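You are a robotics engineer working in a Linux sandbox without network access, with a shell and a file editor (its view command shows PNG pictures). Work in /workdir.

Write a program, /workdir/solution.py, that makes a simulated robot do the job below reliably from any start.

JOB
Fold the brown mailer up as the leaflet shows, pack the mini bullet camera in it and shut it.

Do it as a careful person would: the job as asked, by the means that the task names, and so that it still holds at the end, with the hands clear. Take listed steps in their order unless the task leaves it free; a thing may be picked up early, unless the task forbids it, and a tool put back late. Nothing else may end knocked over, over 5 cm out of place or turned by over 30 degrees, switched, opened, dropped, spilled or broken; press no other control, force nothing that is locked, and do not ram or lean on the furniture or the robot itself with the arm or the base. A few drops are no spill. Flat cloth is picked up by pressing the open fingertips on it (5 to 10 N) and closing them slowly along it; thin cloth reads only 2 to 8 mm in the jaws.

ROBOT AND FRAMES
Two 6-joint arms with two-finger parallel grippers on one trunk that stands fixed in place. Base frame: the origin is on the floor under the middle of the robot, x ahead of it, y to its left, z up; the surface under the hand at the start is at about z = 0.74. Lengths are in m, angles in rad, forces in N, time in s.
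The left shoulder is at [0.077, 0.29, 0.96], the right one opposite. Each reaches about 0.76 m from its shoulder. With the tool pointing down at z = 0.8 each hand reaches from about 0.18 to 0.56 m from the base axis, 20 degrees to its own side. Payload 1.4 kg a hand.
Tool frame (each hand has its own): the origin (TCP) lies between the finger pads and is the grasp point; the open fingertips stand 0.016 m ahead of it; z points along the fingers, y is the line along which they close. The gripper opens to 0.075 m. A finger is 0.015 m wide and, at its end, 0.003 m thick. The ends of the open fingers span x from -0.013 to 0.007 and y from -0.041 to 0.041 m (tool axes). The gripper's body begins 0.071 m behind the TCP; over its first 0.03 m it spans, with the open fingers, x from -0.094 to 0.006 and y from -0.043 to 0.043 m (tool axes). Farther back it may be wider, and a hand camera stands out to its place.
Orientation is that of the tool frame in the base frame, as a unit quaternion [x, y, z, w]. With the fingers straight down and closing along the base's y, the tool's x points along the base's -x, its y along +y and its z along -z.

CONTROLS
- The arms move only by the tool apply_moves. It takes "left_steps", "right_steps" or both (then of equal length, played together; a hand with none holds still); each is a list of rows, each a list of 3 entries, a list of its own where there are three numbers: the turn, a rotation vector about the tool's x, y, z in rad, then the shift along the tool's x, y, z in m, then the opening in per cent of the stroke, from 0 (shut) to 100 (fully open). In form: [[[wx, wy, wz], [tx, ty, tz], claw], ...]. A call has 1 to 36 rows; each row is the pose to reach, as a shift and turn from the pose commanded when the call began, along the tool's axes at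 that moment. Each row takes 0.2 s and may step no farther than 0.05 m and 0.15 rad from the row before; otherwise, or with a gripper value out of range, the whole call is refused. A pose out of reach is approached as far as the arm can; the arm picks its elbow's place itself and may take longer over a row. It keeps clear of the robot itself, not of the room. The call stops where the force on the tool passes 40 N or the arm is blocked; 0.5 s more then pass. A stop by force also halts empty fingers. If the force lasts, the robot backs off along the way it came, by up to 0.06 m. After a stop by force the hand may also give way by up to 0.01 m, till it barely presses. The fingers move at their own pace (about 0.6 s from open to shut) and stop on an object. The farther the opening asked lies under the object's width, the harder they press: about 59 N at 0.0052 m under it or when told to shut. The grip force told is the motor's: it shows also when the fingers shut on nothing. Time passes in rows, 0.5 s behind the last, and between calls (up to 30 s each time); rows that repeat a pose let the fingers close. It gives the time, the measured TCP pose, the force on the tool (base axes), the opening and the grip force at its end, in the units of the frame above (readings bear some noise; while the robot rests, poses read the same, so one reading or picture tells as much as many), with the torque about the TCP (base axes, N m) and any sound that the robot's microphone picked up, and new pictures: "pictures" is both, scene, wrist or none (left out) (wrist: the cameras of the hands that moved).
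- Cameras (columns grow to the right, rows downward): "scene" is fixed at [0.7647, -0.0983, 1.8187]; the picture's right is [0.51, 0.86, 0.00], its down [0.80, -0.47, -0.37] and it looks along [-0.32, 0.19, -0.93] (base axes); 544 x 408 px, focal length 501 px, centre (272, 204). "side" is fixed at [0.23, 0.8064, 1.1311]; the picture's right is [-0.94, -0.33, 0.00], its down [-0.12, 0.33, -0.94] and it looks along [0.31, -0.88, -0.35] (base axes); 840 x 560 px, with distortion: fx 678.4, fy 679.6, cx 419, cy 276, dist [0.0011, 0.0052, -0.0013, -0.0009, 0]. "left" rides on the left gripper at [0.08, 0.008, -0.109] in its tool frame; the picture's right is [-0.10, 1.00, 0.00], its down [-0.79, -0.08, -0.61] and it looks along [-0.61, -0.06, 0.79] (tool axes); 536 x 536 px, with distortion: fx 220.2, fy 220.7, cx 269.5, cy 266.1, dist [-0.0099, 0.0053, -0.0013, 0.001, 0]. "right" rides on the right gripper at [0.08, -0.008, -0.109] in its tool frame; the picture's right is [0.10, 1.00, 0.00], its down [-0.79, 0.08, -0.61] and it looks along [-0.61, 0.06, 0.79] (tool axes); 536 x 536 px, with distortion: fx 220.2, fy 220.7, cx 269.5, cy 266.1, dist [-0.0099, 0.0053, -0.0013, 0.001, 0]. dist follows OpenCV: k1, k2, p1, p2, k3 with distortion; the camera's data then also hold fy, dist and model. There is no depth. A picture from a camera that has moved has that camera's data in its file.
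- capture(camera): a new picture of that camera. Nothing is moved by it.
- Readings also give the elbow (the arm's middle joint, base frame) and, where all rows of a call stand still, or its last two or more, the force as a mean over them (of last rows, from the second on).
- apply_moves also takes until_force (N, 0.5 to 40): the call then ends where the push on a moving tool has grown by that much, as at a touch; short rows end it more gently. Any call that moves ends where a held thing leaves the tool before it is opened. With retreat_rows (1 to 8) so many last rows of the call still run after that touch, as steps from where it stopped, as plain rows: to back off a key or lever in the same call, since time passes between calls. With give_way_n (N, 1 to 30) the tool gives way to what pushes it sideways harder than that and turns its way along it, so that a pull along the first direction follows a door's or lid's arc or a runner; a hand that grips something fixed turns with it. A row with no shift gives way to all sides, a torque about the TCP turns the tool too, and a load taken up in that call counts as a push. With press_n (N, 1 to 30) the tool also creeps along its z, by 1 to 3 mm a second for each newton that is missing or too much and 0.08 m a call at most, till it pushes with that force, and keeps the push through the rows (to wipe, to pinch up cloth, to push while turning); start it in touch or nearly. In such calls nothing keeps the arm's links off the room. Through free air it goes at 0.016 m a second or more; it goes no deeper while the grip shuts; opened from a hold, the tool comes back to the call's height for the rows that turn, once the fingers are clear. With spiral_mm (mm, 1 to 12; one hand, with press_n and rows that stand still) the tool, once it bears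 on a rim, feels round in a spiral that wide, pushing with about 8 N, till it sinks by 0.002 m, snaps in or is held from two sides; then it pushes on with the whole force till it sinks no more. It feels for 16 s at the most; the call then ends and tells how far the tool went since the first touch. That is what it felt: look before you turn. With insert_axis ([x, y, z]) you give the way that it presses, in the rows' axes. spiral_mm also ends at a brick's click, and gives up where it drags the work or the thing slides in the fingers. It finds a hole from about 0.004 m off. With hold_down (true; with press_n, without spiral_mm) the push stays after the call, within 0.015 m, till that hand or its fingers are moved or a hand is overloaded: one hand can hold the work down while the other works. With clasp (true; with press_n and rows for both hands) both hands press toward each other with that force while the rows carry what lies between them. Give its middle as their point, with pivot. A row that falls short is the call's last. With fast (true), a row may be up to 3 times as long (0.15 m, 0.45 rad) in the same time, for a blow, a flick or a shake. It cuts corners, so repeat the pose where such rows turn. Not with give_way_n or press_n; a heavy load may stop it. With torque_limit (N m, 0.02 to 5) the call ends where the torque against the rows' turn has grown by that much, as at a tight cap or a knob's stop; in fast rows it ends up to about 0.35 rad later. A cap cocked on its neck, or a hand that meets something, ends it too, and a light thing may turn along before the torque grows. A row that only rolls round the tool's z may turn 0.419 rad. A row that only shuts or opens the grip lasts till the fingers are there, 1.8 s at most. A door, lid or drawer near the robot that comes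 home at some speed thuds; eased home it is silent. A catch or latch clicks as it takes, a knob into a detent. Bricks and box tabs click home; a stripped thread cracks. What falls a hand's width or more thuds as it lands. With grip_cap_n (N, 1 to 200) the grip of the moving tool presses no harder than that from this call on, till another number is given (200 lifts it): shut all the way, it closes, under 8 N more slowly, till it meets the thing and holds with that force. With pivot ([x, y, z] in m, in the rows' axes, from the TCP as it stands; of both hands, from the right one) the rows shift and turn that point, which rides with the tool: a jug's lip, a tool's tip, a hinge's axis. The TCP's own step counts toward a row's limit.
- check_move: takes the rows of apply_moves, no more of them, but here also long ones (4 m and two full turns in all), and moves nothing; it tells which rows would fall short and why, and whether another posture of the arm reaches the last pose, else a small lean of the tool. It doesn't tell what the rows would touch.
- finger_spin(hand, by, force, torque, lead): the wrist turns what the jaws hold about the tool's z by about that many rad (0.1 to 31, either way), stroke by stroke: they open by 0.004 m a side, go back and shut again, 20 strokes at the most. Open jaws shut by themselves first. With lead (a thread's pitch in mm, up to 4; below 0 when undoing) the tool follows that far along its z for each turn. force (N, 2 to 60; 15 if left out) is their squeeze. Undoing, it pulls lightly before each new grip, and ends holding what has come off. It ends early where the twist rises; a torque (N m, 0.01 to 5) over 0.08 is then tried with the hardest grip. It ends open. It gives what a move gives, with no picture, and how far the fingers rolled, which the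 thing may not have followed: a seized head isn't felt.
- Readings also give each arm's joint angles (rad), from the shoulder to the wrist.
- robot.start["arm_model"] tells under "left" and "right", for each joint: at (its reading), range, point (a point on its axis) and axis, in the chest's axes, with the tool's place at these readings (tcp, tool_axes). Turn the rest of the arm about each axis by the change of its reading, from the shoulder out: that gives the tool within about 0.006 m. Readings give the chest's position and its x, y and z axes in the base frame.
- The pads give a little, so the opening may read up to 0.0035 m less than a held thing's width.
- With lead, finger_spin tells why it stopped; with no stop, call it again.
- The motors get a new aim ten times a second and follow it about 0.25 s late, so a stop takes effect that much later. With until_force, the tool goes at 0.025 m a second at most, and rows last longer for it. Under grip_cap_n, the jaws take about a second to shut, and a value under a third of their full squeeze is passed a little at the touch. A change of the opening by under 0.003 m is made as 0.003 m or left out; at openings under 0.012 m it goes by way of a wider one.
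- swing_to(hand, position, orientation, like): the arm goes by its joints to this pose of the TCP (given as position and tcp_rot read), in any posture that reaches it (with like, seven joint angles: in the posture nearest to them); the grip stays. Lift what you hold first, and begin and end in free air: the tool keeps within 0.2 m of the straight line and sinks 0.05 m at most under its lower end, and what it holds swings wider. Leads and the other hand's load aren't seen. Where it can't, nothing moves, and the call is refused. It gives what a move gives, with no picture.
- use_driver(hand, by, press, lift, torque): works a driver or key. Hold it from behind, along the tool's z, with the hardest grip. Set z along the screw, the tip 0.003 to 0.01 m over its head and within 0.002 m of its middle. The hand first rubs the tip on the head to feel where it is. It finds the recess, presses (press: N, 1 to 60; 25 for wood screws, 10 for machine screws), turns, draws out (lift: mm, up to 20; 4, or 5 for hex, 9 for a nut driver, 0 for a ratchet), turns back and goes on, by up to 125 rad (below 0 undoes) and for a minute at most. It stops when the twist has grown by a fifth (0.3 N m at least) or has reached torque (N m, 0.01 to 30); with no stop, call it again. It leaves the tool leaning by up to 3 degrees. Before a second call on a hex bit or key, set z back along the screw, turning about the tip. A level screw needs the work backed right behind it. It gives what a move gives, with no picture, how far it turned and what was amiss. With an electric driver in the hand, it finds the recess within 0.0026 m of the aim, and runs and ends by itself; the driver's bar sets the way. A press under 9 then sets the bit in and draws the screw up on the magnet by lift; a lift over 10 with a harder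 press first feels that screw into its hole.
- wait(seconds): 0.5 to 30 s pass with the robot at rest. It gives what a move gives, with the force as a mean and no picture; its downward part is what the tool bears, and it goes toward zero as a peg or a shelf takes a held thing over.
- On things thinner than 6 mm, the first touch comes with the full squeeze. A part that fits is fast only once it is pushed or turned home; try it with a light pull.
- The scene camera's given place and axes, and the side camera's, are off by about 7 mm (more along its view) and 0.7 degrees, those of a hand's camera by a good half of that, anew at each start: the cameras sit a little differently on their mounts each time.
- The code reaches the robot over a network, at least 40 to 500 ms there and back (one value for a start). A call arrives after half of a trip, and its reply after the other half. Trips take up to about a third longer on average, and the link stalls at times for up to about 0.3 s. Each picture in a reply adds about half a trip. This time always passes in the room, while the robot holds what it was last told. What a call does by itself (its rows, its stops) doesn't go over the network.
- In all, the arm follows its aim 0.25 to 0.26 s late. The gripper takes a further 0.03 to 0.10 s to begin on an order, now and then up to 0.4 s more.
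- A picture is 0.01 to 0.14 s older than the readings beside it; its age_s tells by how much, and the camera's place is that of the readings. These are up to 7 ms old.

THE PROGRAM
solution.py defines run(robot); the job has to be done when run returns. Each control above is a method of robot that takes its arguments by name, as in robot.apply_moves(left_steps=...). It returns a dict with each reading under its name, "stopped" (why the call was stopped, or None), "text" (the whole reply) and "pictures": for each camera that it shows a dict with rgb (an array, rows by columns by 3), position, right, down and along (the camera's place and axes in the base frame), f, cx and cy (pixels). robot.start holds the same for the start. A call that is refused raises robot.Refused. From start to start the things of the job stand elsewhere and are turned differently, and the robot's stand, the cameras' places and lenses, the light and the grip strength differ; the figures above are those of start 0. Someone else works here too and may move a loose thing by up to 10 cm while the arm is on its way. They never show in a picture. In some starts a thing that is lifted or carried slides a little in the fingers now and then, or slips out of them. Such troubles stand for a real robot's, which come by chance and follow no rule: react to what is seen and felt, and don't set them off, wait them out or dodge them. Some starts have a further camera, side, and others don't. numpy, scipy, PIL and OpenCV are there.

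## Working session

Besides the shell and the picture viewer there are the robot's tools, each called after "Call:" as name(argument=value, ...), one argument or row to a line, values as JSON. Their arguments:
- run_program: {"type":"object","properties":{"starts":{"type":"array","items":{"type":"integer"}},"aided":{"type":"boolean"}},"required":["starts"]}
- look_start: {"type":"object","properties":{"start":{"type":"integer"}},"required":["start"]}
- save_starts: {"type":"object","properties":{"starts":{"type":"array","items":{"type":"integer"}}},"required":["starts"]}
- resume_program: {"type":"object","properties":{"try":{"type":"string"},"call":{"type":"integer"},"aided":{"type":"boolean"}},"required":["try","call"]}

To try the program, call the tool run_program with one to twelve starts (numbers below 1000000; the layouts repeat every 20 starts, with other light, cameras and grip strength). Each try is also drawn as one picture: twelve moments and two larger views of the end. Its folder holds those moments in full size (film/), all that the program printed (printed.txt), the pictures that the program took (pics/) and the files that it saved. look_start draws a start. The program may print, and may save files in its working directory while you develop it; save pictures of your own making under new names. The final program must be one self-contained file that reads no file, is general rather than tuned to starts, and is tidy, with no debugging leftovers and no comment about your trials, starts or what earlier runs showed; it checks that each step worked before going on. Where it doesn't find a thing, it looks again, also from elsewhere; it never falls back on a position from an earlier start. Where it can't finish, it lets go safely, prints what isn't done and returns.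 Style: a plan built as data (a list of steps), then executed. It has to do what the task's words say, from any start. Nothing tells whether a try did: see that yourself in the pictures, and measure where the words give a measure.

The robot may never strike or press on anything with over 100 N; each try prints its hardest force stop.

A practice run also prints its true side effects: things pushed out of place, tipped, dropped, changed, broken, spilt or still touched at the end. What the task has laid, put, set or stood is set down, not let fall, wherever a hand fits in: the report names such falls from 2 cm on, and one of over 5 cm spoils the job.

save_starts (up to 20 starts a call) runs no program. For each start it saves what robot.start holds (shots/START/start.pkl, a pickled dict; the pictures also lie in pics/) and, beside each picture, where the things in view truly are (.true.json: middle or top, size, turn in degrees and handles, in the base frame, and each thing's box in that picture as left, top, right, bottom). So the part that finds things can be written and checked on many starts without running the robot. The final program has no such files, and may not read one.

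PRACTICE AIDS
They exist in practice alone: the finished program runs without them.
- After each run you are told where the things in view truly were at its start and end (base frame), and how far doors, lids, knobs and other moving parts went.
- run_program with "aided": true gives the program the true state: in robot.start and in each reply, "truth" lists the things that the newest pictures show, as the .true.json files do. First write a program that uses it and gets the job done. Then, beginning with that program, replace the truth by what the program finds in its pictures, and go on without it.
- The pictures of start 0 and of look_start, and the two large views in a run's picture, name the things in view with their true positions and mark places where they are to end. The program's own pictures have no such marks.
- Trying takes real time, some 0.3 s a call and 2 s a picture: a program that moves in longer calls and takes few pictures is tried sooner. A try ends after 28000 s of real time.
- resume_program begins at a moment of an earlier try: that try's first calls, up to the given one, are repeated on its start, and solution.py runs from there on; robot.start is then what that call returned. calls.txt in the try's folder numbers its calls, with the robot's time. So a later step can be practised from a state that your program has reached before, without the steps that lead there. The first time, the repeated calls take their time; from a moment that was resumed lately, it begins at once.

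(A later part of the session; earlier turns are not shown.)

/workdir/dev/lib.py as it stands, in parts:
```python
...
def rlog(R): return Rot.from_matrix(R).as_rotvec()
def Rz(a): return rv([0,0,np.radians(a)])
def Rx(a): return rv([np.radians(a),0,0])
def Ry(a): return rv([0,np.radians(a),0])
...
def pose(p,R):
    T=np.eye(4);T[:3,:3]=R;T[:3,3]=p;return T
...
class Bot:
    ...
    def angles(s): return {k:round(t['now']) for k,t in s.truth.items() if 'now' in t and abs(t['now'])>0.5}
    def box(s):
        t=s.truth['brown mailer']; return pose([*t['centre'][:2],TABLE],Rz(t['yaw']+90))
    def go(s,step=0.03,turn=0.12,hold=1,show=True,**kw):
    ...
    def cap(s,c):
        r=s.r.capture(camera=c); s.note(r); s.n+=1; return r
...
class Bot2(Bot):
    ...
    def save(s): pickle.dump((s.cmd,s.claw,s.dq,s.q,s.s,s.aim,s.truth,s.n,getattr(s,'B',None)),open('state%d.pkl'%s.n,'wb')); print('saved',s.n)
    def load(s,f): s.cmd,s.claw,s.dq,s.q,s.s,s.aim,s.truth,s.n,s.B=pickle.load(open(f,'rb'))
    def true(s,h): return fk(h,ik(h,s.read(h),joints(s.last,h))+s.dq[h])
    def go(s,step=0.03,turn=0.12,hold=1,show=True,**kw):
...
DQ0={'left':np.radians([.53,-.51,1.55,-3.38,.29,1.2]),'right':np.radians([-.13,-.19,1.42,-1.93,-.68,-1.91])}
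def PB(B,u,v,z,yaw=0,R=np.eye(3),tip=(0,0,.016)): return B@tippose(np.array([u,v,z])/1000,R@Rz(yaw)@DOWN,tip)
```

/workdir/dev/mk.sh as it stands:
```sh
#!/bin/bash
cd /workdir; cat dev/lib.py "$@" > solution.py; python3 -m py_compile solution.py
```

```bash
cd /workdir
cat > dev/e8.py <<'E'
def run(robot):
    b=Bot2(robot,DQ0); b.load('/workdir/runs/005_start0/state6.pkl')
    P=lambda *a,**k:PB(b.B,*a,**k)
    Q=lambda u,z,l:P(u,70,z,-90,Ry(-l))
    b.go(left=[P(0,60,60,-30),Q(-135,40,20)],show=False)
    b.go(right=[P(20,-110,30,0),P(20,-110,-12,0)],step=.01)
    b.go(left=Q(-133,-14,20),step=.008,pictures='wrist')
    for u,z,l in [(-105,-12,25),(-100,10,30),(-85,25,30),(-70,32,25),(-57,36,15)]:
        b.go(left=Q(u,z,l),step=.005,pictures='wrist')
    b.cap('side')
    if b.angles().get('front wall',0)<5: return
    b.save()
    for u in (-57,-45,-33,-20,-8):
        b.go(left=Q(u,36,15),step=.006,pictures='wrist')
        b.go(left=Q(-110,33,15),step=.01,pictures='wrist')
    robot.wait(seconds=20)
    b.cap('left'); print(b.angles())
E
dev/mk.sh dev/e8.py
```

```text
(no output)
```

Call:
resume_program(
  try="005_start0",
  call=6,
  aided=true,
)

```text
start 0: the program ran to its end; ended at 34 s after 9 calls; force stops 0; side effects: mailer right side is still touched; picture: runs/011_start0/film.png
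truly, at the start (base frame, m): brown mailer middle [0.401, 0.1, 0.741], turned -80.0 degrees; mini bullet camera middle [0.537, -0.235, 0.761], turned 145.0 degrees; brown mailer inside top [0.405, 0.101, 0.743], turned -80.0 degrees; brown mailer front wall middle [0.319, 0.086, 0.741], turned to 0.0 degrees (shut 90.0, open 0.0); brown mailer left front ear middle [0.301, 0.199, 0.741], turned to -0.0 degrees (shut 90.0, open 0.0); brown mailer left outer wall middle [0.38, 0.221, 0.741], turned to -0.0 degrees (shut 90.0, open 0.0); brown mailer right front ear middle [0.339, -0.025, 0.741], turned to -0.0 degrees (shut 90.0, open 0.0); brown mailer left wall top middle [0.375, 0.253, 0.741], turned to 0.0 degrees (shut 90.0, open 0.0); brown mailer back wall middle [0.483, 0.114, 0.741], turned to -0.0 degrees (shut 90.0, open 0.0); brown mailer left inner wall middle [0.369, 0.284, 0.741], turned to 0.0 degrees (shut 90.0, open 0.0); brown mailer right outer wall middle [0.421, -0.02, 0.741], turned to -0.0 degrees (shut 90.0, open 0.0); brown mailer left back ear middle [0.462, 0.226, 0.741], turned to 0.0 degrees (shut 90.0, open 0.0); brown mailer right wall top middle [0.427, -0.052, 0.741], turned to 0.0 degrees (shut 90.0, open 0.0); brown mailer right back ear middle [0.5, 0.002, 0.741], turned to 0.0 degrees (shut 90.0, open 0.0); brown mailer right inner wall middle [0.432, -0.084, 0.741], turned to 0.0 degrees (shut 90.0, open 0.0); brown mailer lid middle [0.563, 0.128, 0.741], turned to -0.0 degrees (shut 90.0, open 0.0)
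truly, at the end (base frame, m): brown mailer middle [0.41, 0.043, 0.742], turned -88.0 degrees; mini bullet camera middle [0.537, -0.235, 0.761], turned 145.0 degrees; brown mailer inside top [0.414, 0.043, 0.743], turned -88.0 degrees; brown mailer right outer wall middle [0.415, -0.079, 0.741], turned to -0.0 degrees (shut 90.0, open 0.0); brown mailer right wall top middle [0.416, -0.112, 0.741], turned to 0.1 degrees (shut 90.0, open 0.0); brown mailer right back ear middle [0.496, -0.067, 0.742], turned to 1.0 degrees (shut 90.0, open 0.0); brown mailer left front ear middle [0.324, 0.153, 0.742], turned to -0.1 degrees (shut 90.0, open 0.0); brown mailer front wall middle [0.327, 0.04, 0.742], turned to 0.6 degrees (shut 90.0, open 0.0); brown mailer right inner wall middle [0.418, -0.144, 0.742], turned to -0.0 degrees (shut 90.0, open 0.0); brown mailer right front ear middle [0.333, -0.074, 0.742], turned to 0.4 degrees (shut 90.0, open 0.0); brown mailer back wall middle [0.493, 0.046, 0.742], turned to 0.0 degrees (shut 90.0, open 0.0); brown mailer left outer wall middle [0.405, 0.165, 0.742], turned to 0.2 degrees (shut 90.0, open 0.0); brown mailer right lid wing middle [0.579, -0.053, 0.742], turned to 0.8 degrees (shut 90.0, open 0.0); brown mailer left wall top middle [0.403, 0.198, 0.742], turned to -0.2 degrees (shut 90.0, open 0.0); brown mailer left inner wall middle [0.402, 0.229, 0.742], turned to -0.1 degrees (shut 90.0, open 0.0); brown mailer lid middle [0.574, 0.05, 0.742], turned to 0.5 degrees (shut 90.0, open 0.0)
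truly, parts that move: brown mailer front wall turns from 90 (shut) to 0 (open) degrees: 0 at the start, 0 to 4.3 on the way, 0.6 at the end; brown mailer left front ear turns from 90 (shut) to 0 (open) degrees: -0 at the start, -0.1 to -0 on the way, -0.1 at the end; brown mailer left outer wall turns from 90 (shut) to 0 (open) degrees: -0 at the start, -0 to 0.2 on the way, 0.2 at the end; brown mailer right front ear turns from 90 (shut) to 0 (open) degrees: -0 at the start, -0 to 9.9 on the way, 0.4 at the end; brown mailer left wall top turns from 90 (shut) to 0 (open) degrees: 0 at the start, -0.2 to 0 on the way, -0.2 at the end; brown mailer back wall turns from 90 (shut) to 0 (open) degrees: -0 at the start, -0 to 2.2 on the way, 0 at the end; brown mailer left inner wall turns from 90 (shut) to 0 (open) degrees: 0 at the start, -0.1 to 0 on the way, -0.1 at the end; brown mailer right outer wall turns from 90 (shut) to 0 (open) degrees: -0 at the start, -0 to 11 on the way, -0 at the end
8 r tip [  18.5 -109.5   -0.8] err [-1.5  0.5 11.2] F [2.  0.1 7.4] w 0.0 {}
9 l tip [-133.6   73.6  -15.6] err [-0.6  3.6 -1.6] F [-0.4  0.1  2.1] w 0.0 {}
10 l tip [-107.2   72.   -13.4] err [-2.2  2.  -1.4] F [0.5 0.  0.4] w 0.0 {}
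11 l tip [-105.6   72.5    5.1] err [-5.6  2.5 -4.9] F [ 0.3 -2.5 -2. ] w 0.0 {'front wall': 2, 'right front ear': 4, 'right outer wall': 5, 'right back ear': 5, 'right lid wing': 3}
12 l tip [-95.2  78.2  17.8] err [-10.2   8.2  -7.2] F [-2.2  1.3 -3. ] w 0.0 {'front wall': 4, 'right front ear': 8, 'back wall': 2, 'right outer wall': 9, 'right back ear': 8, 'right lid wing': 4}
13 l tip [-83.8  85.   23.3] err [-13.8  15.   -8.7] F [-2.6  1.8 -2.7] w 0.0 {'front wall': 4, 'right front ear': 10, 'back wall': 2, 'right outer wall': 11, 'right back ear': 10, 'right lid wing': 4}
14 l tip [-74.8  88.7  28.3] err [-17.8  18.7  -7.7] F [-1.9  2.1  0.6] w 0.0 {'front wall': 3, 'right front ear': 9, 'back wall': 2, 'right outer wall': 10, 'right back ear': 10, 'right lid wing': 3}
```

```bash
cd /workdir; sed -i 's/b.go(right=\[P(20,-110,30,0),P(20,-110,-12,0)\],step=.01)/b.go(right=[P(-38,-45,30,0,Rx(25)),P(-38,-45,-20,0,Rx(25))],step=.01)/' dev/e8.py; dev/mk.sh dev/e8.py; cat dev/e8.py
```

```text
def run(robot):
    b=Bot2(robot,DQ0); b.load('/workdir/runs/005_start0/state6.pkl')
    P=lambda *a,**k:PB(b.B,*a,**k)
    Q=lambda u,z,l:P(u,70,z,-90,Ry(-l))
    b.go(left=[P(0,60,60,-30),Q(-135,40,20)],show=False)
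    b.go(right=[P(-38,-45,30,0,Rx(25)),P(-38,-45,-20,0,Rx(25))],step=.01)
    b.go(left=Q(-133,-14,20),step=.008,pictures='wrist')
    for u,z,l in [(-105,-12,25),(-100,10,30),(-85,25,30),(-70,32,25),(-57,36,15)]:
        b.go(left=Q(u,z,l),step=.005,pictures='wrist')
    b.cap('side')
    if b.angles().get('front wall',0)<5: return
    b.save()
    for u in (-57,-45,-33,-20,-8):
        b.go(left=Q(u,36,15),step=.006,pictures='wrist')
        b.go(left=Q(-110,33,15),step=.01,pictures='wrist')
    robot.wait(seconds=20)
    b.cap('left'); print(b.angles())
```

Call:
resume_program(
  try="005_start0",
  call=6,
  aided=true,
)

```text
start 0: the program ran to its end; ended at 35 s after 9 calls; force stops 0; side effects: mailer is still touched; picture: runs/012_start0/film.png
truly, at the start (base frame, m): brown mailer middle [0.401, 0.1, 0.741], turned -80.0 degrees; mini bullet camera middle [0.537, -0.235, 0.761], turned 145.0 degrees; brown mailer inside top [0.405, 0.101, 0.743], turned -80.0 degrees; brown mailer front wall middle [0.319, 0.086, 0.741], turned to 0.0 degrees (shut 90.0, open 0.0); brown mailer left front ear middle [0.301, 0.199, 0.741], turned to -0.0 degrees (shut 90.0, open 0.0); brown mailer left outer wall middle [0.38, 0.221, 0.741], turned to -0.0 degrees (shut 90.0, open 0.0); brown mailer right front ear middle [0.339, -0.025, 0.741], turned to -0.0 degrees (shut 90.0, open 0.0); brown mailer left wall top middle [0.375, 0.253, 0.741], turned to 0.0 degrees (shut 90.0, open 0.0); brown mailer back wall middle [0.483, 0.114, 0.741], turned to -0.0 degrees (shut 90.0, open 0.0); brown mailer left inner wall middle [0.369, 0.284, 0.741], turned to 0.0 degrees (shut 90.0, open 0.0); brown mailer right outer wall middle [0.421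, -0.02, 0.741], turned to -0.0 degrees (shut 90.0, open 0.0); brown mailer left back ear middle [0.462, 0.226, 0.741], turned to 0.0 degrees (shut 90.0, open 0.0); brown mailer right wall top middle [0.427, -0.052, 0.741], turned to 0.0 degrees (shut 90.0, open 0.0); brown mailer right back ear middle [0.5, 0.002, 0.741], turned to 0.0 degrees (shut 90.0, open 0.0); brown mailer right inner wall middle [0.432, -0.084, 0.741], turned to 0.0 degrees (shut 90.0, open 0.0); brown mailer lid middle [0.563, 0.128, 0.741], turned to -0.0 degrees (shut 90.0, open 0.0)
truly, at the end (base frame, m): brown mailer middle [0.39, 0.038, 0.741], turned -80.0 degrees; mini bullet camera middle [0.537, -0.235, 0.761], turned 145.0 degrees; brown mailer inside top [0.394, 0.038, 0.743], turned -80.0 degrees; brown mailer left front ear middle [0.29, 0.135, 0.742], turned to 0.0 degrees (shut 90.0, open 0.0); brown mailer front wall middle [0.309, 0.023, 0.742], turned to 1.0 degrees (shut 90.0, open 0.0); brown mailer right front ear middle [0.33, -0.088, 0.742], turned to 0.0 degrees (shut 90.0, open 0.0); brown mailer right outer wall middle [0.412, -0.083, 0.742], turned to 0.0 degrees (shut 90.0, open 0.0); brown mailer left outer wall middle [0.369, 0.158, 0.742], turned to 0.0 degrees (shut 90.0, open 0.0); brown mailer right wall top middle [0.418, -0.115, 0.742], turned to -0.0 degrees (shut 90.0, open 0.0); brown mailer left wall top middle [0.363, 0.19, 0.742], turned to -0.0 degrees (shut 90.0, open 0.0); brown mailer back wall middle [0.472, 0.052, 0.742], turned to 0.0 degrees (shut 90.0, open 0.0); brown mailer right back ear middle [0.491, -0.06, 0.742], turned to 0.0 degrees (shut 90.0, open 0.0); brown mailer right inner wall middle [0.423, -0.146, 0.742], turned to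 -0.0 degrees (shut 90.0, open 0.0); brown mailer left inner wall middle [0.358, 0.221, 0.742], turned to -0.0 degrees (shut 90.0, open 0.0); brown mailer left back ear middle [0.451, 0.164, 0.742], turned to 0.1 degrees (shut 90.0, open 0.0); brown mailer right lid wing middle [0.571, -0.035, 0.742], turned to 0.0 degrees (shut 90.0, open 0.0)
truly, parts that move: brown mailer front wall turns from 90 (shut) to 0 (open) degrees: 0 at the start, 0 to 1 on the way, 1 at the end; brown mailer left front ear turns from 90 (shut) to 0 (open) degrees: -0 at the start, -0 to -0 on the way, 0 at the end; brown mailer left outer wall turns from 90 (shut) to 0 (open) degrees: -0 at the start, -0 to -0 on the way, 0 at the end; brown mailer right front ear turns from 90 (shut) to 0 (open) degrees: -0 at the start, -0 to -0 on the way, 0 at the end; brown mailer left wall top turns from 90 (shut) to 0 (open) degrees: 0 at the start, 0 to 0 on the way, -0 at the end; brown mailer back wall turns from 90 (shut) to 0 (open) degrees: -0 at the start, -0 to -0 on the way, 0 at the end; brown mailer left inner wall turns from 90 (shut) to 0 (open) degrees: 0 at the start, 0 to 0 on the way, -0 at the end; brown mailer right outer wall turns from 90 (shut) to 0 (open) degrees: -0 at the start, -0 to -0 on the way, 0 at the end
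8 r tip [-39.2 -42.1  -0.9] err [-1.2  2.9 19.1] F [-2.8 -3.1  9.5] w 0.0 {}
9 l tip [-133.8   73.9  -15.9] err [-0.8  3.9 -1.9] F [-0.4 -0.8  1.6] w 0.0 {}
10 l tip [-107.    72.5  -13.5] err [-2.   2.5 -1.5] F [0.7 0.5 0.4] w 0.0 {}
11 l tip [-103.7   74.2    6.4] err [-3.7  4.2 -3.6] F [ 0.8 -1.7 -1.6] w 0.0 {'front wall': 1}
12 l tip [-86.3  68.9  24.3] err [-1.3 -1.1 -0.7] F [-0.1 -1.2 -2.5] w 0.0 {'front wall': 1}
13 l tip [-70.6  70.1  30.7] err [-0.6  0.1 -1.3] F [-0.7 -0.2 -1.6] w 0.0 {'front wall': 1}
14 l tip [-57.4  70.3  34.3] err [-0.4  0.3 -1.7] F [-1.5  1.7  0.7] w 0.0 {'front wall': 1}
```

```bash
cd /workdir
cat > dev/e8.py <<'E'
def run(robot):
    b=Bot2(robot,DQ0); b.load('/workdir/runs/005_start0/state6.pkl')
    P=lambda *a,**k:PB(b.B,*a,**k)
    Q=lambda u,z,l:P(u,78,z,-90,Ry(-l))
    b.go(left=[P(0,60,60,-30),Q(-135,40,20)],show=False)
    b.go(right=[(P(5,-42,30,0),100),P(5,-42,-28,0)],step=.01)
    b.go(left=Q(-133,-16,20),step=.008,show=False)
    for u,z,l in [(-105,-16,30),(-92,-14,30),(-86,0,30),(-80,15,30),(-70,28,25),(-57,36,15)]:
        b.go(left=Q(u,z,l),step=.005,pictures='wrist')
    b.cap('side')
    if b.angles().get('front wall',0)<5: return
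    b.save()
    for u in (-57,-47,-37,-27):
        b.go(left=Q(u,36,25),step=.006,pictures='wrist')
        b.go(left=Q(-110,33,25),step=.01,pictures='wrist')
    robot.wait(seconds=20)
    b.cap('left'); print(b.angles())
E
dev/mk.sh dev/e8.py
```

```text
(no output)
```

Call:
resume_program(
  try="005_start0",
  call=6,
  aided=true,
)

```text
start 0: the program ran to its end; ended at 36 s after 10 calls; force stops 0; side effects: mailer is still touched; picture: runs/013_start0/film.png
truly, at the start (base frame, m): brown mailer middle [0.401, 0.1, 0.741], turned -80.0 degrees; mini bullet camera middle [0.537, -0.235, 0.761], turned 145.0 degrees; brown mailer inside top [0.405, 0.101, 0.743], turned -80.0 degrees; brown mailer front wall middle [0.319, 0.086, 0.741], turned to 0.0 degrees (shut 90.0, open 0.0); brown mailer left front ear middle [0.301, 0.199, 0.741], turned to -0.0 degrees (shut 90.0, open 0.0); brown mailer left outer wall middle [0.38, 0.221, 0.741], turned to -0.0 degrees (shut 90.0, open 0.0); brown mailer right front ear middle [0.339, -0.025, 0.741], turned to -0.0 degrees (shut 90.0, open 0.0); brown mailer left wall top middle [0.375, 0.253, 0.741], turned to 0.0 degrees (shut 90.0, open 0.0); brown mailer back wall middle [0.483, 0.114, 0.741], turned to -0.0 degrees (shut 90.0, open 0.0); brown mailer left inner wall middle [0.369, 0.284, 0.741], turned to 0.0 degrees (shut 90.0, open 0.0); brown mailer right outer wall middle [0.421, -0.02, 0.741], turned to -0.0 degrees (shut 90.0, open 0.0); brown mailer left back ear middle [0.462, 0.226, 0.741], turned to 0.0 degrees (shut 90.0, open 0.0); brown mailer right wall top middle [0.427, -0.052, 0.741], turned to 0.0 degrees (shut 90.0, open 0.0); brown mailer right back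 ear middle [0.5, 0.002, 0.741], turned to 0.0 degrees (shut 90.0, open 0.0); brown mailer right inner wall middle [0.432, -0.084, 0.741], turned to 0.0 degrees (shut 90.0, open 0.0); brown mailer lid middle [0.563, 0.128, 0.741], turned to -0.0 degrees (shut 90.0, open 0.0)
truly, at the end (base frame, m): brown mailer middle [0.399, 0.038, 0.741], turned -84.0 degrees; mini bullet camera middle [0.537, -0.235, 0.761], turned 145.0 degrees; brown mailer inside top [0.403, 0.038, 0.743], turned -84.0 degrees; brown mailer left front ear middle [0.306, 0.143, 0.742], turned to -0.0 degrees (shut 90.0, open 0.0); brown mailer right outer wall middle [0.411, -0.084, 0.742], turned to 0.8 degrees (shut 90.0, open 0.0); brown mailer front wall middle [0.316, 0.03, 0.742], turned to 0.0 degrees (shut 90.0, open 0.0); brown mailer back wall middle [0.482, 0.046, 0.742], turned to 0.0 degrees (shut 90.0, open 0.0); brown mailer right front ear middle [0.329, -0.083, 0.742], turned to 0.1 degrees (shut 90.0, open 0.0); brown mailer right back ear middle [0.491, -0.067, 0.742], turned to 0.9 degrees (shut 90.0, open 0.0); brown mailer left outer wall middle [0.387, 0.16, 0.742], turned to 0.0 degrees (shut 90.0, open 0.0); brown mailer right wall top middle [0.414, -0.116, 0.742], turned to 0.0 degrees (shut 90.0, open 0.0); brown mailer left wall top middle [0.384, 0.192, 0.742], turned to 0.0 degrees (shut 90.0, open 0.0); brown mailer right inner wall middle [0.417, -0.148, 0.743], turned to 0.0 degrees (shut 90.0, open 0.0); brown mailer left inner wall middle [0.38, 0.223, 0.742], turned to 0.0 degrees (shut 90.0, open 0.0); brown mailer lid middle [0.562, 0.054, 0.742], turned to -0.0 degrees (shut 90.0, open 0.0); brown mailer left back ear middle [0.469, 0.159, 0.742], turned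 to 0.1 degrees (shut 90.0, open 0.0)
truly, parts that move: brown mailer front wall turns from 90 (shut) to 0 (open) degrees: 0 at the start, 0 to 13.8 on the way, 0 at the end; brown mailer left front ear turns from 90 (shut) to 0 (open) degrees: -0 at the start, -0 to -0 on the way, -0 at the end; brown mailer left outer wall turns from 90 (shut) to 0 (open) degrees: -0 at the start, -0 to -0 on the way, 0 at the end; brown mailer right front ear turns from 90 (shut) to 0 (open) degrees: -0 at the start, -0 to 0.1 on the way, 0.1 at the end; brown mailer left wall top turns from 90 (shut) to 0 (open) degrees: 0 at the start, 0 to 0 on the way, 0 at the end; brown mailer back wall turns from 90 (shut) to 0 (open) degrees: -0 at the start, -0 to -0 on the way, 0 at the end; brown mailer left inner wall turns from 90 (shut) to 0 (open) degrees: 0 at the start, 0 to 0 on the way, 0 at the end; brown mailer right outer wall turns from 90 (shut) to 0 (open) degrees: -0 at the start, -0 to 0.8 on the way, 0.8 at the end
8 r tip [  2.5 -39.2   0. ] err [-2.5  2.8 28. ] F [-3.9 -2.  12.2] w 0.0747 {}
10 l tip [-106.7   79.9  -17.1] err [-1.7  1.9 -1.1] F [ 0.3 -1.   0.6] w 0.0 {}
11 l tip [-99.3  82.3 -17.8] err [-7.3  4.3 -3.8] F [-2.2  1.3 -0.9] w 0.0 {}
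12 l tip [-96.8  83.8  -8.7] err [-10.8   5.8  -8.7] F [-2.5  0.3 -4.5] w 0.0 {'front wall': 7, 'right outer wall': 1}
13 l tip [-94.   86.    2.9] err [-14.    8.  -12.1] F [-2.1  0.5 -4.7] w 0.0 {'front wall': 14, 'right outer wall': 1, 'right back ear': 1}
14 l tip [-80.3  85.1  20. ] err [-10.3   7.1  -8. ] F [-0.9 -0.3 -3.2] w 0.0 {'right outer wall': 1, 'right back ear': 1}
15 l tip [-57.8  77.6  35.5] err [-0.8 -0.4 -0.5] F [-1.9  1.9  0.3] w 0.0 {'right outer wall': 1, 'right back ear': 1}
```

```bash
cd /workdir
cat > dev/e9.py <<'E'
def run(robot):
    b=Bot2(robot,DQ0); B=b.B=b.box()
    def drag(claw,dz,step,d,rot=0,lean=0,yaw=-30):
        B=b.B=b.box(); N=pose([*d,0],np.eye(3))@B@pose([0,0,0],Rz(rot))
        P=lambda B,z:PB(B,0,0,z,yaw,Rx(lean))
        b.go(left=[(P(B,15),claw)],show=False)
        b.go(left=P(B,-dz),step=.01,show=False); F=b.last['left_contact_force']; T0=b.true('left')
        b.go(left=P(N,-dz),step=step,turn=step*8,show=False); F2=b.last['left_contact_force']; T1=b.true('left')
        b.go(left=P(N,15),step=.01,show=False,pictures='wrist'); B1=b.box()
        print(claw,dz,step,lean,'F',F,F2,'hand',((T1-T0)[:2,3]*1000).round(),np.degrees(rlog(T1[:3,:3]@T0[:3,:3].T))[2].round(),'blank',((B1-B)[:2,3]*1000).round(),np.degrees(rlog(B1[:3,:3]@B[:3,:3].T))[2].round())
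    drag(100,15,.003,(0,-.04)); drag(100,15,.02,(0,.04)); drag(100,35,.005,(0,-.04)); drag(100,5,.005,(0,.04))
    drag(0,10,.005,(0,-.04)); drag(0,25,.005,(0,.04)); drag(0,10,.005,(0,-.04),lean=-25,yaw=0); drag(0,10,.005,(0,.04),lean=-25,yaw=0)
    drag(100,25,.005,(0,0),-20); drag(100,12,.005,(0,0),20); drag(100,25,.005,(-.03,0),0); drag(100,25,.005,(.03,0),0)
E
dev/mk.sh dev/e9.py
```

```text
(no output)
```

Call:
run_program(
  starts=[0],
  aided=true,
)

```text
start 0: the program ran to its end; ended at 83 s after 48 calls; force stops 0; side effects: none; picture: runs/014_start0/film.png
truly, at the start (base frame, m): brown mailer middle [0.401, 0.1, 0.741], turned -80.0 degrees; mini bullet camera middle [0.537, -0.235, 0.761], turned 145.0 degrees; brown mailer inside top [0.405, 0.101, 0.743], turned -80.0 degrees; brown mailer front wall middle [0.319, 0.086, 0.741], turned to 0.0 degrees (shut 90.0, open 0.0); brown mailer left front ear middle [0.301, 0.199, 0.741], turned to -0.0 degrees (shut 90.0, open 0.0); brown mailer left outer wall middle [0.38, 0.221, 0.741], turned to -0.0 degrees (shut 90.0, open 0.0); brown mailer right front ear middle [0.339, -0.025, 0.741], turned to -0.0 degrees (shut 90.0, open 0.0); brown mailer left wall top middle [0.375, 0.253, 0.741], turned to 0.0 degrees (shut 90.0, open 0.0); brown mailer back wall middle [0.483, 0.114, 0.741], turned to -0.0 degrees (shut 90.0, open 0.0); brown mailer left inner wall middle [0.369, 0.284, 0.741], turned to 0.0 degrees (shut 90.0, open 0.0); brown mailer right outer wall middle [0.421, -0.02, 0.741], turned to -0.0 degrees (shut 90.0, open 0.0); brown mailer left back ear middle [0.462, 0.226, 0.741], turned to 0.0 degrees (shut 90.0, open 0.0); brown mailer right wall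 top middle [0.427, -0.052, 0.741], turned to 0.0 degrees (shut 90.0, open 0.0); brown mailer right back ear middle [0.5, 0.002, 0.741], turned to 0.0 degrees (shut 90.0, open 0.0); brown mailer right inner wall middle [0.432, -0.084, 0.741], turned to 0.0 degrees (shut 90.0, open 0.0); brown mailer lid middle [0.563, 0.128, 0.741], turned to -0.0 degrees (shut 90.0, open 0.0)
truly, at the end (base frame, m): brown mailer middle [0.413, 0.07, 0.742], turned -80.0 degrees; mini bullet camera middle [0.537, -0.235, 0.761], turned 145.0 degrees; brown mailer inside top [0.417, 0.07, 0.743], turned -80.0 degrees; brown mailer back wall middle [0.495, 0.085, 0.742], turned to -0.0 degrees (shut 90.0, open 0.0); brown mailer front wall middle [0.332, 0.055, 0.742], turned to 0.0 degrees (shut 90.0, open 0.0); brown mailer left outer wall middle [0.391, 0.19, 0.742], turned to 0.0 degrees (shut 90.0, open 0.0); brown mailer right outer wall middle [0.435, -0.051, 0.742], turned to 0.0 degrees (shut 90.0, open 0.0); brown mailer left back ear middle [0.473, 0.196, 0.742], turned to 0.0 degrees (shut 90.0, open 0.0); brown mailer right back ear middle [0.514, -0.027, 0.742], turned to 0.0 degrees (shut 90.0, open 0.0); brown mailer left front ear middle [0.312, 0.166, 0.742], turned to 0.0 degrees (shut 90.0, open 0.0); brown mailer right front ear middle [0.354, -0.057, 0.742], turned to 0.0 degrees (shut 90.0, open 0.0); brown mailer lid middle [0.575, 0.1, 0.741], turned to 0.0 degrees (shut 90.0, open 0.0); brown mailer left wall top middle [0.385, 0.222, 0.742], turned to -0.0 degrees (shut 90.0, open 0.0); brown mailer right wall top middle [0.441, -0.083, 0.742], turned to -0.0 degrees (shut 90.0, open 0.0); brown mailer left lid wing middle [0.557, 0.201, 0.742], turned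 to 0.0 degrees (shut 90.0, open 0.0); brown mailer right lid wing middle [0.594, -0.002, 0.742], turned to 0.0 degrees (shut 90.0, open 0.0)
truly, parts that move: brown mailer front wall turns from 90 (shut) to 0 (open) degrees: 0 at the start, 0 to 0 on the way, 0 at the end; brown mailer left front ear turns from 90 (shut) to 0 (open) degrees: -0 at the start, -0 to -0 on the way, 0 at the end; brown mailer left outer wall turns from 90 (shut) to 0 (open) degrees: -0 at the start, -0 to -0 on the way, 0 at the end; brown mailer right front ear turns from 90 (shut) to 0 (open) degrees: -0 at the start, -0 to -0 on the way, 0 at the end; brown mailer left wall top turns from 90 (shut) to 0 (open) degrees: 0 at the start, 0 to 0 on the way, -0 at the end; brown mailer back wall turns from 90 (shut) to 0 (open) degrees: -0 at the start, -0 to 0.1 on the way, -0 at the end; brown mailer left inner wall turns from 90 (shut) to 0 (open) degrees: 0 at the start, 0 to 0 on the way, -0 at the end; brown mailer right outer wall turns from 90 (shut) to 0 (open) degrees: -0 at the start, -0 to -0 on the way, 0 at the end
100 15 0.003 0 F [-1.6, -0.7, 9.0] [-2.0, 4.3, 6.4] hand [ -1. -31.] -0.0 blank [ -1. -23.] 1.0
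100 15 0.02 0 F [-0.1, 0.1, 9.3] [0.0, -3.9, 5.0] hand [ 7. 27.] 0.0 blank [ 4. 22.] -2.0
100 35 0.005 0 F [-2.9, 1.0, 16.2] [-2.1, 7.9, 14.6] hand [ -1. -18.] -0.0 blank [ -3. -20.] 1.0
100 5 0.005 0 F [-0.3, -0.6, 4.8] [2.3, -1.3, 1.1] hand [ 2. 31.] 0.0 blank [-1. 19.] -1.0
0 10 0.005 0 F [-0.7, -0.1, 7.6] [-1.6, 3.5, 4.9] hand [  1. -28.] -0.0 blank [  1. -22.] 1.0
0 25 0.005 0 F [-3.4, 1.7, 11.0] [0.9, -5.2, 8.4] hand [ 3. 10.] 0.0 blank [ 3. 11.] 0.0
0 10 0.005 -25 F [-1.7, 2.2, 5.8] [-1.6, 2.4, 2.4] hand [  6. -41.] -0.0 blank [  4. -37.] 2.0
0 10 0.005 -25 F [-2.2, 1.3, 7.3] [0.6, -1.6, 0.8] hand [ 4. 30.] -1.0 blank [ 1. 21.] -2.0
100 25 0.005 0 F [-2.9, 1.3, 12.3] [0.8, -0.6, 12.7] hand [1. 2.] -18.0 blank [1. 0.] 0.0
100 12 0.005 0 F [-2.8, 2.0, 6.9] [2.1, 0.2, 4.6] hand [ 5. -2.] 19.0 blank [0. 0.] 0.0
100 25 0.005 0 F [-1.2, 2.7, 11.8] [4.6, 0.6, 9.8] hand [-4. -2.] 1.0 blank [-2. -2.] 1.0
100 25 0.005 0 F [-0.8, 1.5, 11.3] [-6.6, 0.8, 10.5] hand [6. 0.] 0.0 blank [5. 1.] -1.0
```

```bash
cd /workdir
cat > dev/e8.py <<'E'
def run(robot):
    b=Bot2(robot,DQ0); b.B=b.box()
    P=lambda *a,**k:PB(b.B,*a,**k)
    for i in range(3):
        d=np.array([.358,.04])-b.B[:2,3]
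        if np.linalg.norm(d)<.006: break
        N=pose([*(d+.012*d/np.linalg.norm(d)),0],np.eye(3))@b.B
        b.go(left=[(P(0,0,15,-30),0),P(0,0,-8,-30),PB(N,0,0,-8,-30),PB(N,0,0,15,-30)],step=.01,show=False,pictures='wrist'); b.B=b.box(); print(b.B[:2,3])
    Q=lambda u,z,l:P(u,72,z,-90,Ry(-l))
    b.go(left=[P(0,60,60,-30),Q(-135,40,10)],show=False)
    b.go(right=[(P(-15,-32,30,0,Rx(25)),0),P(-15,-32,0,0,Rx(25)),P(-15,-32,-55,0,Rx(25))],step=.01)
    b.go(left=Q(-130,-26,20),step=.008,show=False); b.save()
    for u,z,l in [(-105,-26,35),(-92,-18,35),(-85,-5,35),(-78,8,35),(-68,20,35),(-55,30,35),(-40,36,30)]:
        b.go(left=Q(u,z,l),step=.005,hold=3,pictures='wrist'); print(b.B[:3,:3].T@b.last['left_mean force'])
    b.cap('side')
    if b.angles().get('front wall',0)<5: return
    b.save()
    for u in (-40,-28,-16):
        b.go(left=Q(u,36,30),step=.006,pictures='wrist')
        b.go(left=Q(-110,25,30),step=.01,pictures='wrist')
    robot.wait(seconds=20)
    b.cap('left'); print(b.angles())
E
dev/mk.sh dev/e8.py
```

```text
(no output)
```

Call:
run_program(
  starts=[0],
  aided=true,
)

```text
start 0: the program crashed; ended at 37 s after 8 calls; force stops 0; side effects: mailer is still touched; picture: runs/015_start0/film.png
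truly, at the start (base frame, m): brown mailer middle [0.401, 0.1, 0.741], turned -80.0 degrees; mini bullet camera middle [0.537, -0.235, 0.761], turned 145.0 degrees; brown mailer inside top [0.405, 0.101, 0.743], turned -80.0 degrees; brown mailer front wall middle [0.319, 0.086, 0.741], turned to 0.0 degrees (shut 90.0, open 0.0); brown mailer left front ear middle [0.301, 0.199, 0.741], turned to -0.0 degrees (shut 90.0, open 0.0); brown mailer left outer wall middle [0.38, 0.221, 0.741], turned to -0.0 degrees (shut 90.0, open 0.0); brown mailer right front ear middle [0.339, -0.025, 0.741], turned to -0.0 degrees (shut 90.0, open 0.0); brown mailer left wall top middle [0.375, 0.253, 0.741], turned to 0.0 degrees (shut 90.0, open 0.0); brown mailer back wall middle [0.483, 0.114, 0.741], turned to -0.0 degrees (shut 90.0, open 0.0); brown mailer left inner wall middle [0.369, 0.284, 0.741], turned to 0.0 degrees (shut 90.0, open 0.0); brown mailer right outer wall middle [0.421, -0.02, 0.741], turned to -0.0 degrees (shut 90.0, open 0.0); brown mailer left back ear middle [0.462, 0.226, 0.741], turned to 0.0 degrees (shut 90.0, open 0.0); brown mailer right wall top middle [0.427, -0.052, 0.741], turned to 0.0 degrees (shut 90.0, open 0.0); brown mailer right back ear middle [0.5, 0.002, 0.741], turned to 0.0 degrees (shut 90.0, open 0.0); brown mailer right inner wall middle [0.432, -0.084, 0.741], turned to 0.0 degrees (shut 90.0, open 0.0); brown mailer lid middle [0.563, 0.128, 0.741], turned to -0.0 degrees (shut 90.0, open 0.0)
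truly, at the end (base frame, m): brown mailer middle [0.371, 0.066, 0.741], turned -77.0 degrees; mini bullet camera middle [0.537, -0.235, 0.761], turned 145.0 degrees; brown mailer inside top [0.375, 0.067, 0.743], turned -77.0 degrees; brown mailer front wall middle [0.29, 0.047, 0.742], turned to 0.1 degrees (shut 90.0, open 0.0); brown mailer right outer wall middle [0.399, -0.054, 0.742], turned to 0.0 degrees (shut 90.0, open 0.0); brown mailer left front ear middle [0.266, 0.158, 0.742], turned to 0.0 degrees (shut 90.0, open 0.0); brown mailer right front ear middle [0.317, -0.063, 0.742], turned to 0.0 degrees (shut 90.0, open 0.0); brown mailer back wall middle [0.452, 0.085, 0.742], turned to 0.0 degrees (shut 90.0, open 0.0); brown mailer right wall top middle [0.406, -0.085, 0.742], turned to 0.0 degrees (shut 90.0, open 0.0); brown mailer right back ear middle [0.476, -0.027, 0.742], turned to 0.0 degrees (shut 90.0, open 0.0); brown mailer right inner wall middle [0.413, -0.116, 0.742], turned to 0.0 degrees (shut 90.0, open 0.0); brown mailer left outer wall middle [0.344, 0.185, 0.742], turned to 0.1 degrees (shut 90.0, open 0.0); brown mailer left wall top middle [0.336, 0.217, 0.742], turned to 0.0 degrees (shut 90.0, open 0.0); brown mailer left back ear middle [0.425, 0.195, 0.742], turned to 0.0 degrees (shut 90.0, open 0.0); brown mailer lid middle [0.531, 0.103, 0.742], turned to 0.0 degrees (shut 90.0, open 0.0); brown mailer right lid wing middle [0.555, 0.002, 0.742], turned to 0.0 degrees (shut 90.0, open 0.0)
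truly, parts that move: brown mailer front wall turns from 90 (shut) to 0 (open) degrees: 0 at the start, 0 to 0.1 on the way, 0.1 at the end; brown mailer left front ear turns from 90 (shut) to 0 (open) degrees: -0 at the start, -0 to -0 on the way, 0 at the end; brown mailer left outer wall turns from 90 (shut) to 0 (open) degrees: -0 at the start, -0 to 0.1 on the way, 0.1 at the end; brown mailer right front ear turns from 90 (shut) to 0 (open) degrees: -0 at the start, -0 to -0 on the way, 0 at the end; brown mailer left wall top turns from 90 (shut) to 0 (open) degrees: 0 at the start, 0 to 0 on the way, 0 at the end; brown mailer back wall turns from 90 (shut) to 0 (open) degrees: -0 at the start, -0 to -0 on the way, 0 at the end; brown mailer left inner wall turns from 90 (shut) to 0 (open) degrees: 0 at the start, 0 to 0 on the way, 0 at the end; brown mailer right outer wall turns from 90 (shut) to 0 (open) degrees: -0 at the start, -0 to -0 on the way, 0 at the end
[0.383 0.076]
[0.371 0.059]
[0.367 0.052]
7 r tip [ -8.8 -18.1  -2. ] err [ 6.2 13.9 53. ] F [-5.6 -7.4 18.8] w 0.0 {}
NOTE ["left hand out of reach, approached as far as the arm can: row 4 (row 4: the arm would meet the robot's body; short by 0.005 m and 0.017 rad)"]
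Traceback (most recent call last):
  File "solution.py", line 149, in run
    b.go(left=Q(-130,-26,20),step=.008,show=False); b.save()
    ~~~~^^^^^^^^^^^^^^^^^^^^^^^^^^^^^^^^^^^^^^^^^^
  File "solution.py", line 129, in go
    if r['stopped'] or 'out of reach' in r['text']: raise Exception('lost command')
                                                    ^^^^^^^^^^^^^^^^^^^^^^^^^^^^^^^
Exception: lost command
```

```bash
cd /workdir; ls; ls dev runs; wc -l dev/*.py
```

```text
__pycache__
dev
pics
runs
shots
solution.py
start0
dev:
a3.py
a4.py
a5.py
e1.py
e2.py
e3.py
e4.py
e5.py
e6.py
e7.py
e8.py
e9.py
fits.pkl
geo.py
grip.png
kin0.py
leaf.png
lib.py
m.png
mk.sh
mont.py
ortho.png
rect.png
scenes0.png
scenes1.png
sides.png
sum.py
vis.py

runs:
002_start0
003_start0
004_start0
004_start4
005_start0
006_start0
007_start0
008_start0
009_start0
010_start0
011_start0
012_start0
013_start0
014_start0
015_start0
   18 dev/a3.py
   50 dev/a4.py
   19 dev/a5.py
   14 dev/e1.py
   13 dev/e2.py
   14 dev/e3.py
   18 dev/e4.py
   16 dev/e5.py
   15 dev/e6.py
   19 dev/e7.py
   22 dev/e8.py
   13 dev/e9.py
   20 dev/geo.py
   15 dev/kin0.py
  137 dev/lib.py
   14 dev/mont.py
    9 dev/sum.py
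   12 dev/vis.py
  438 total
```

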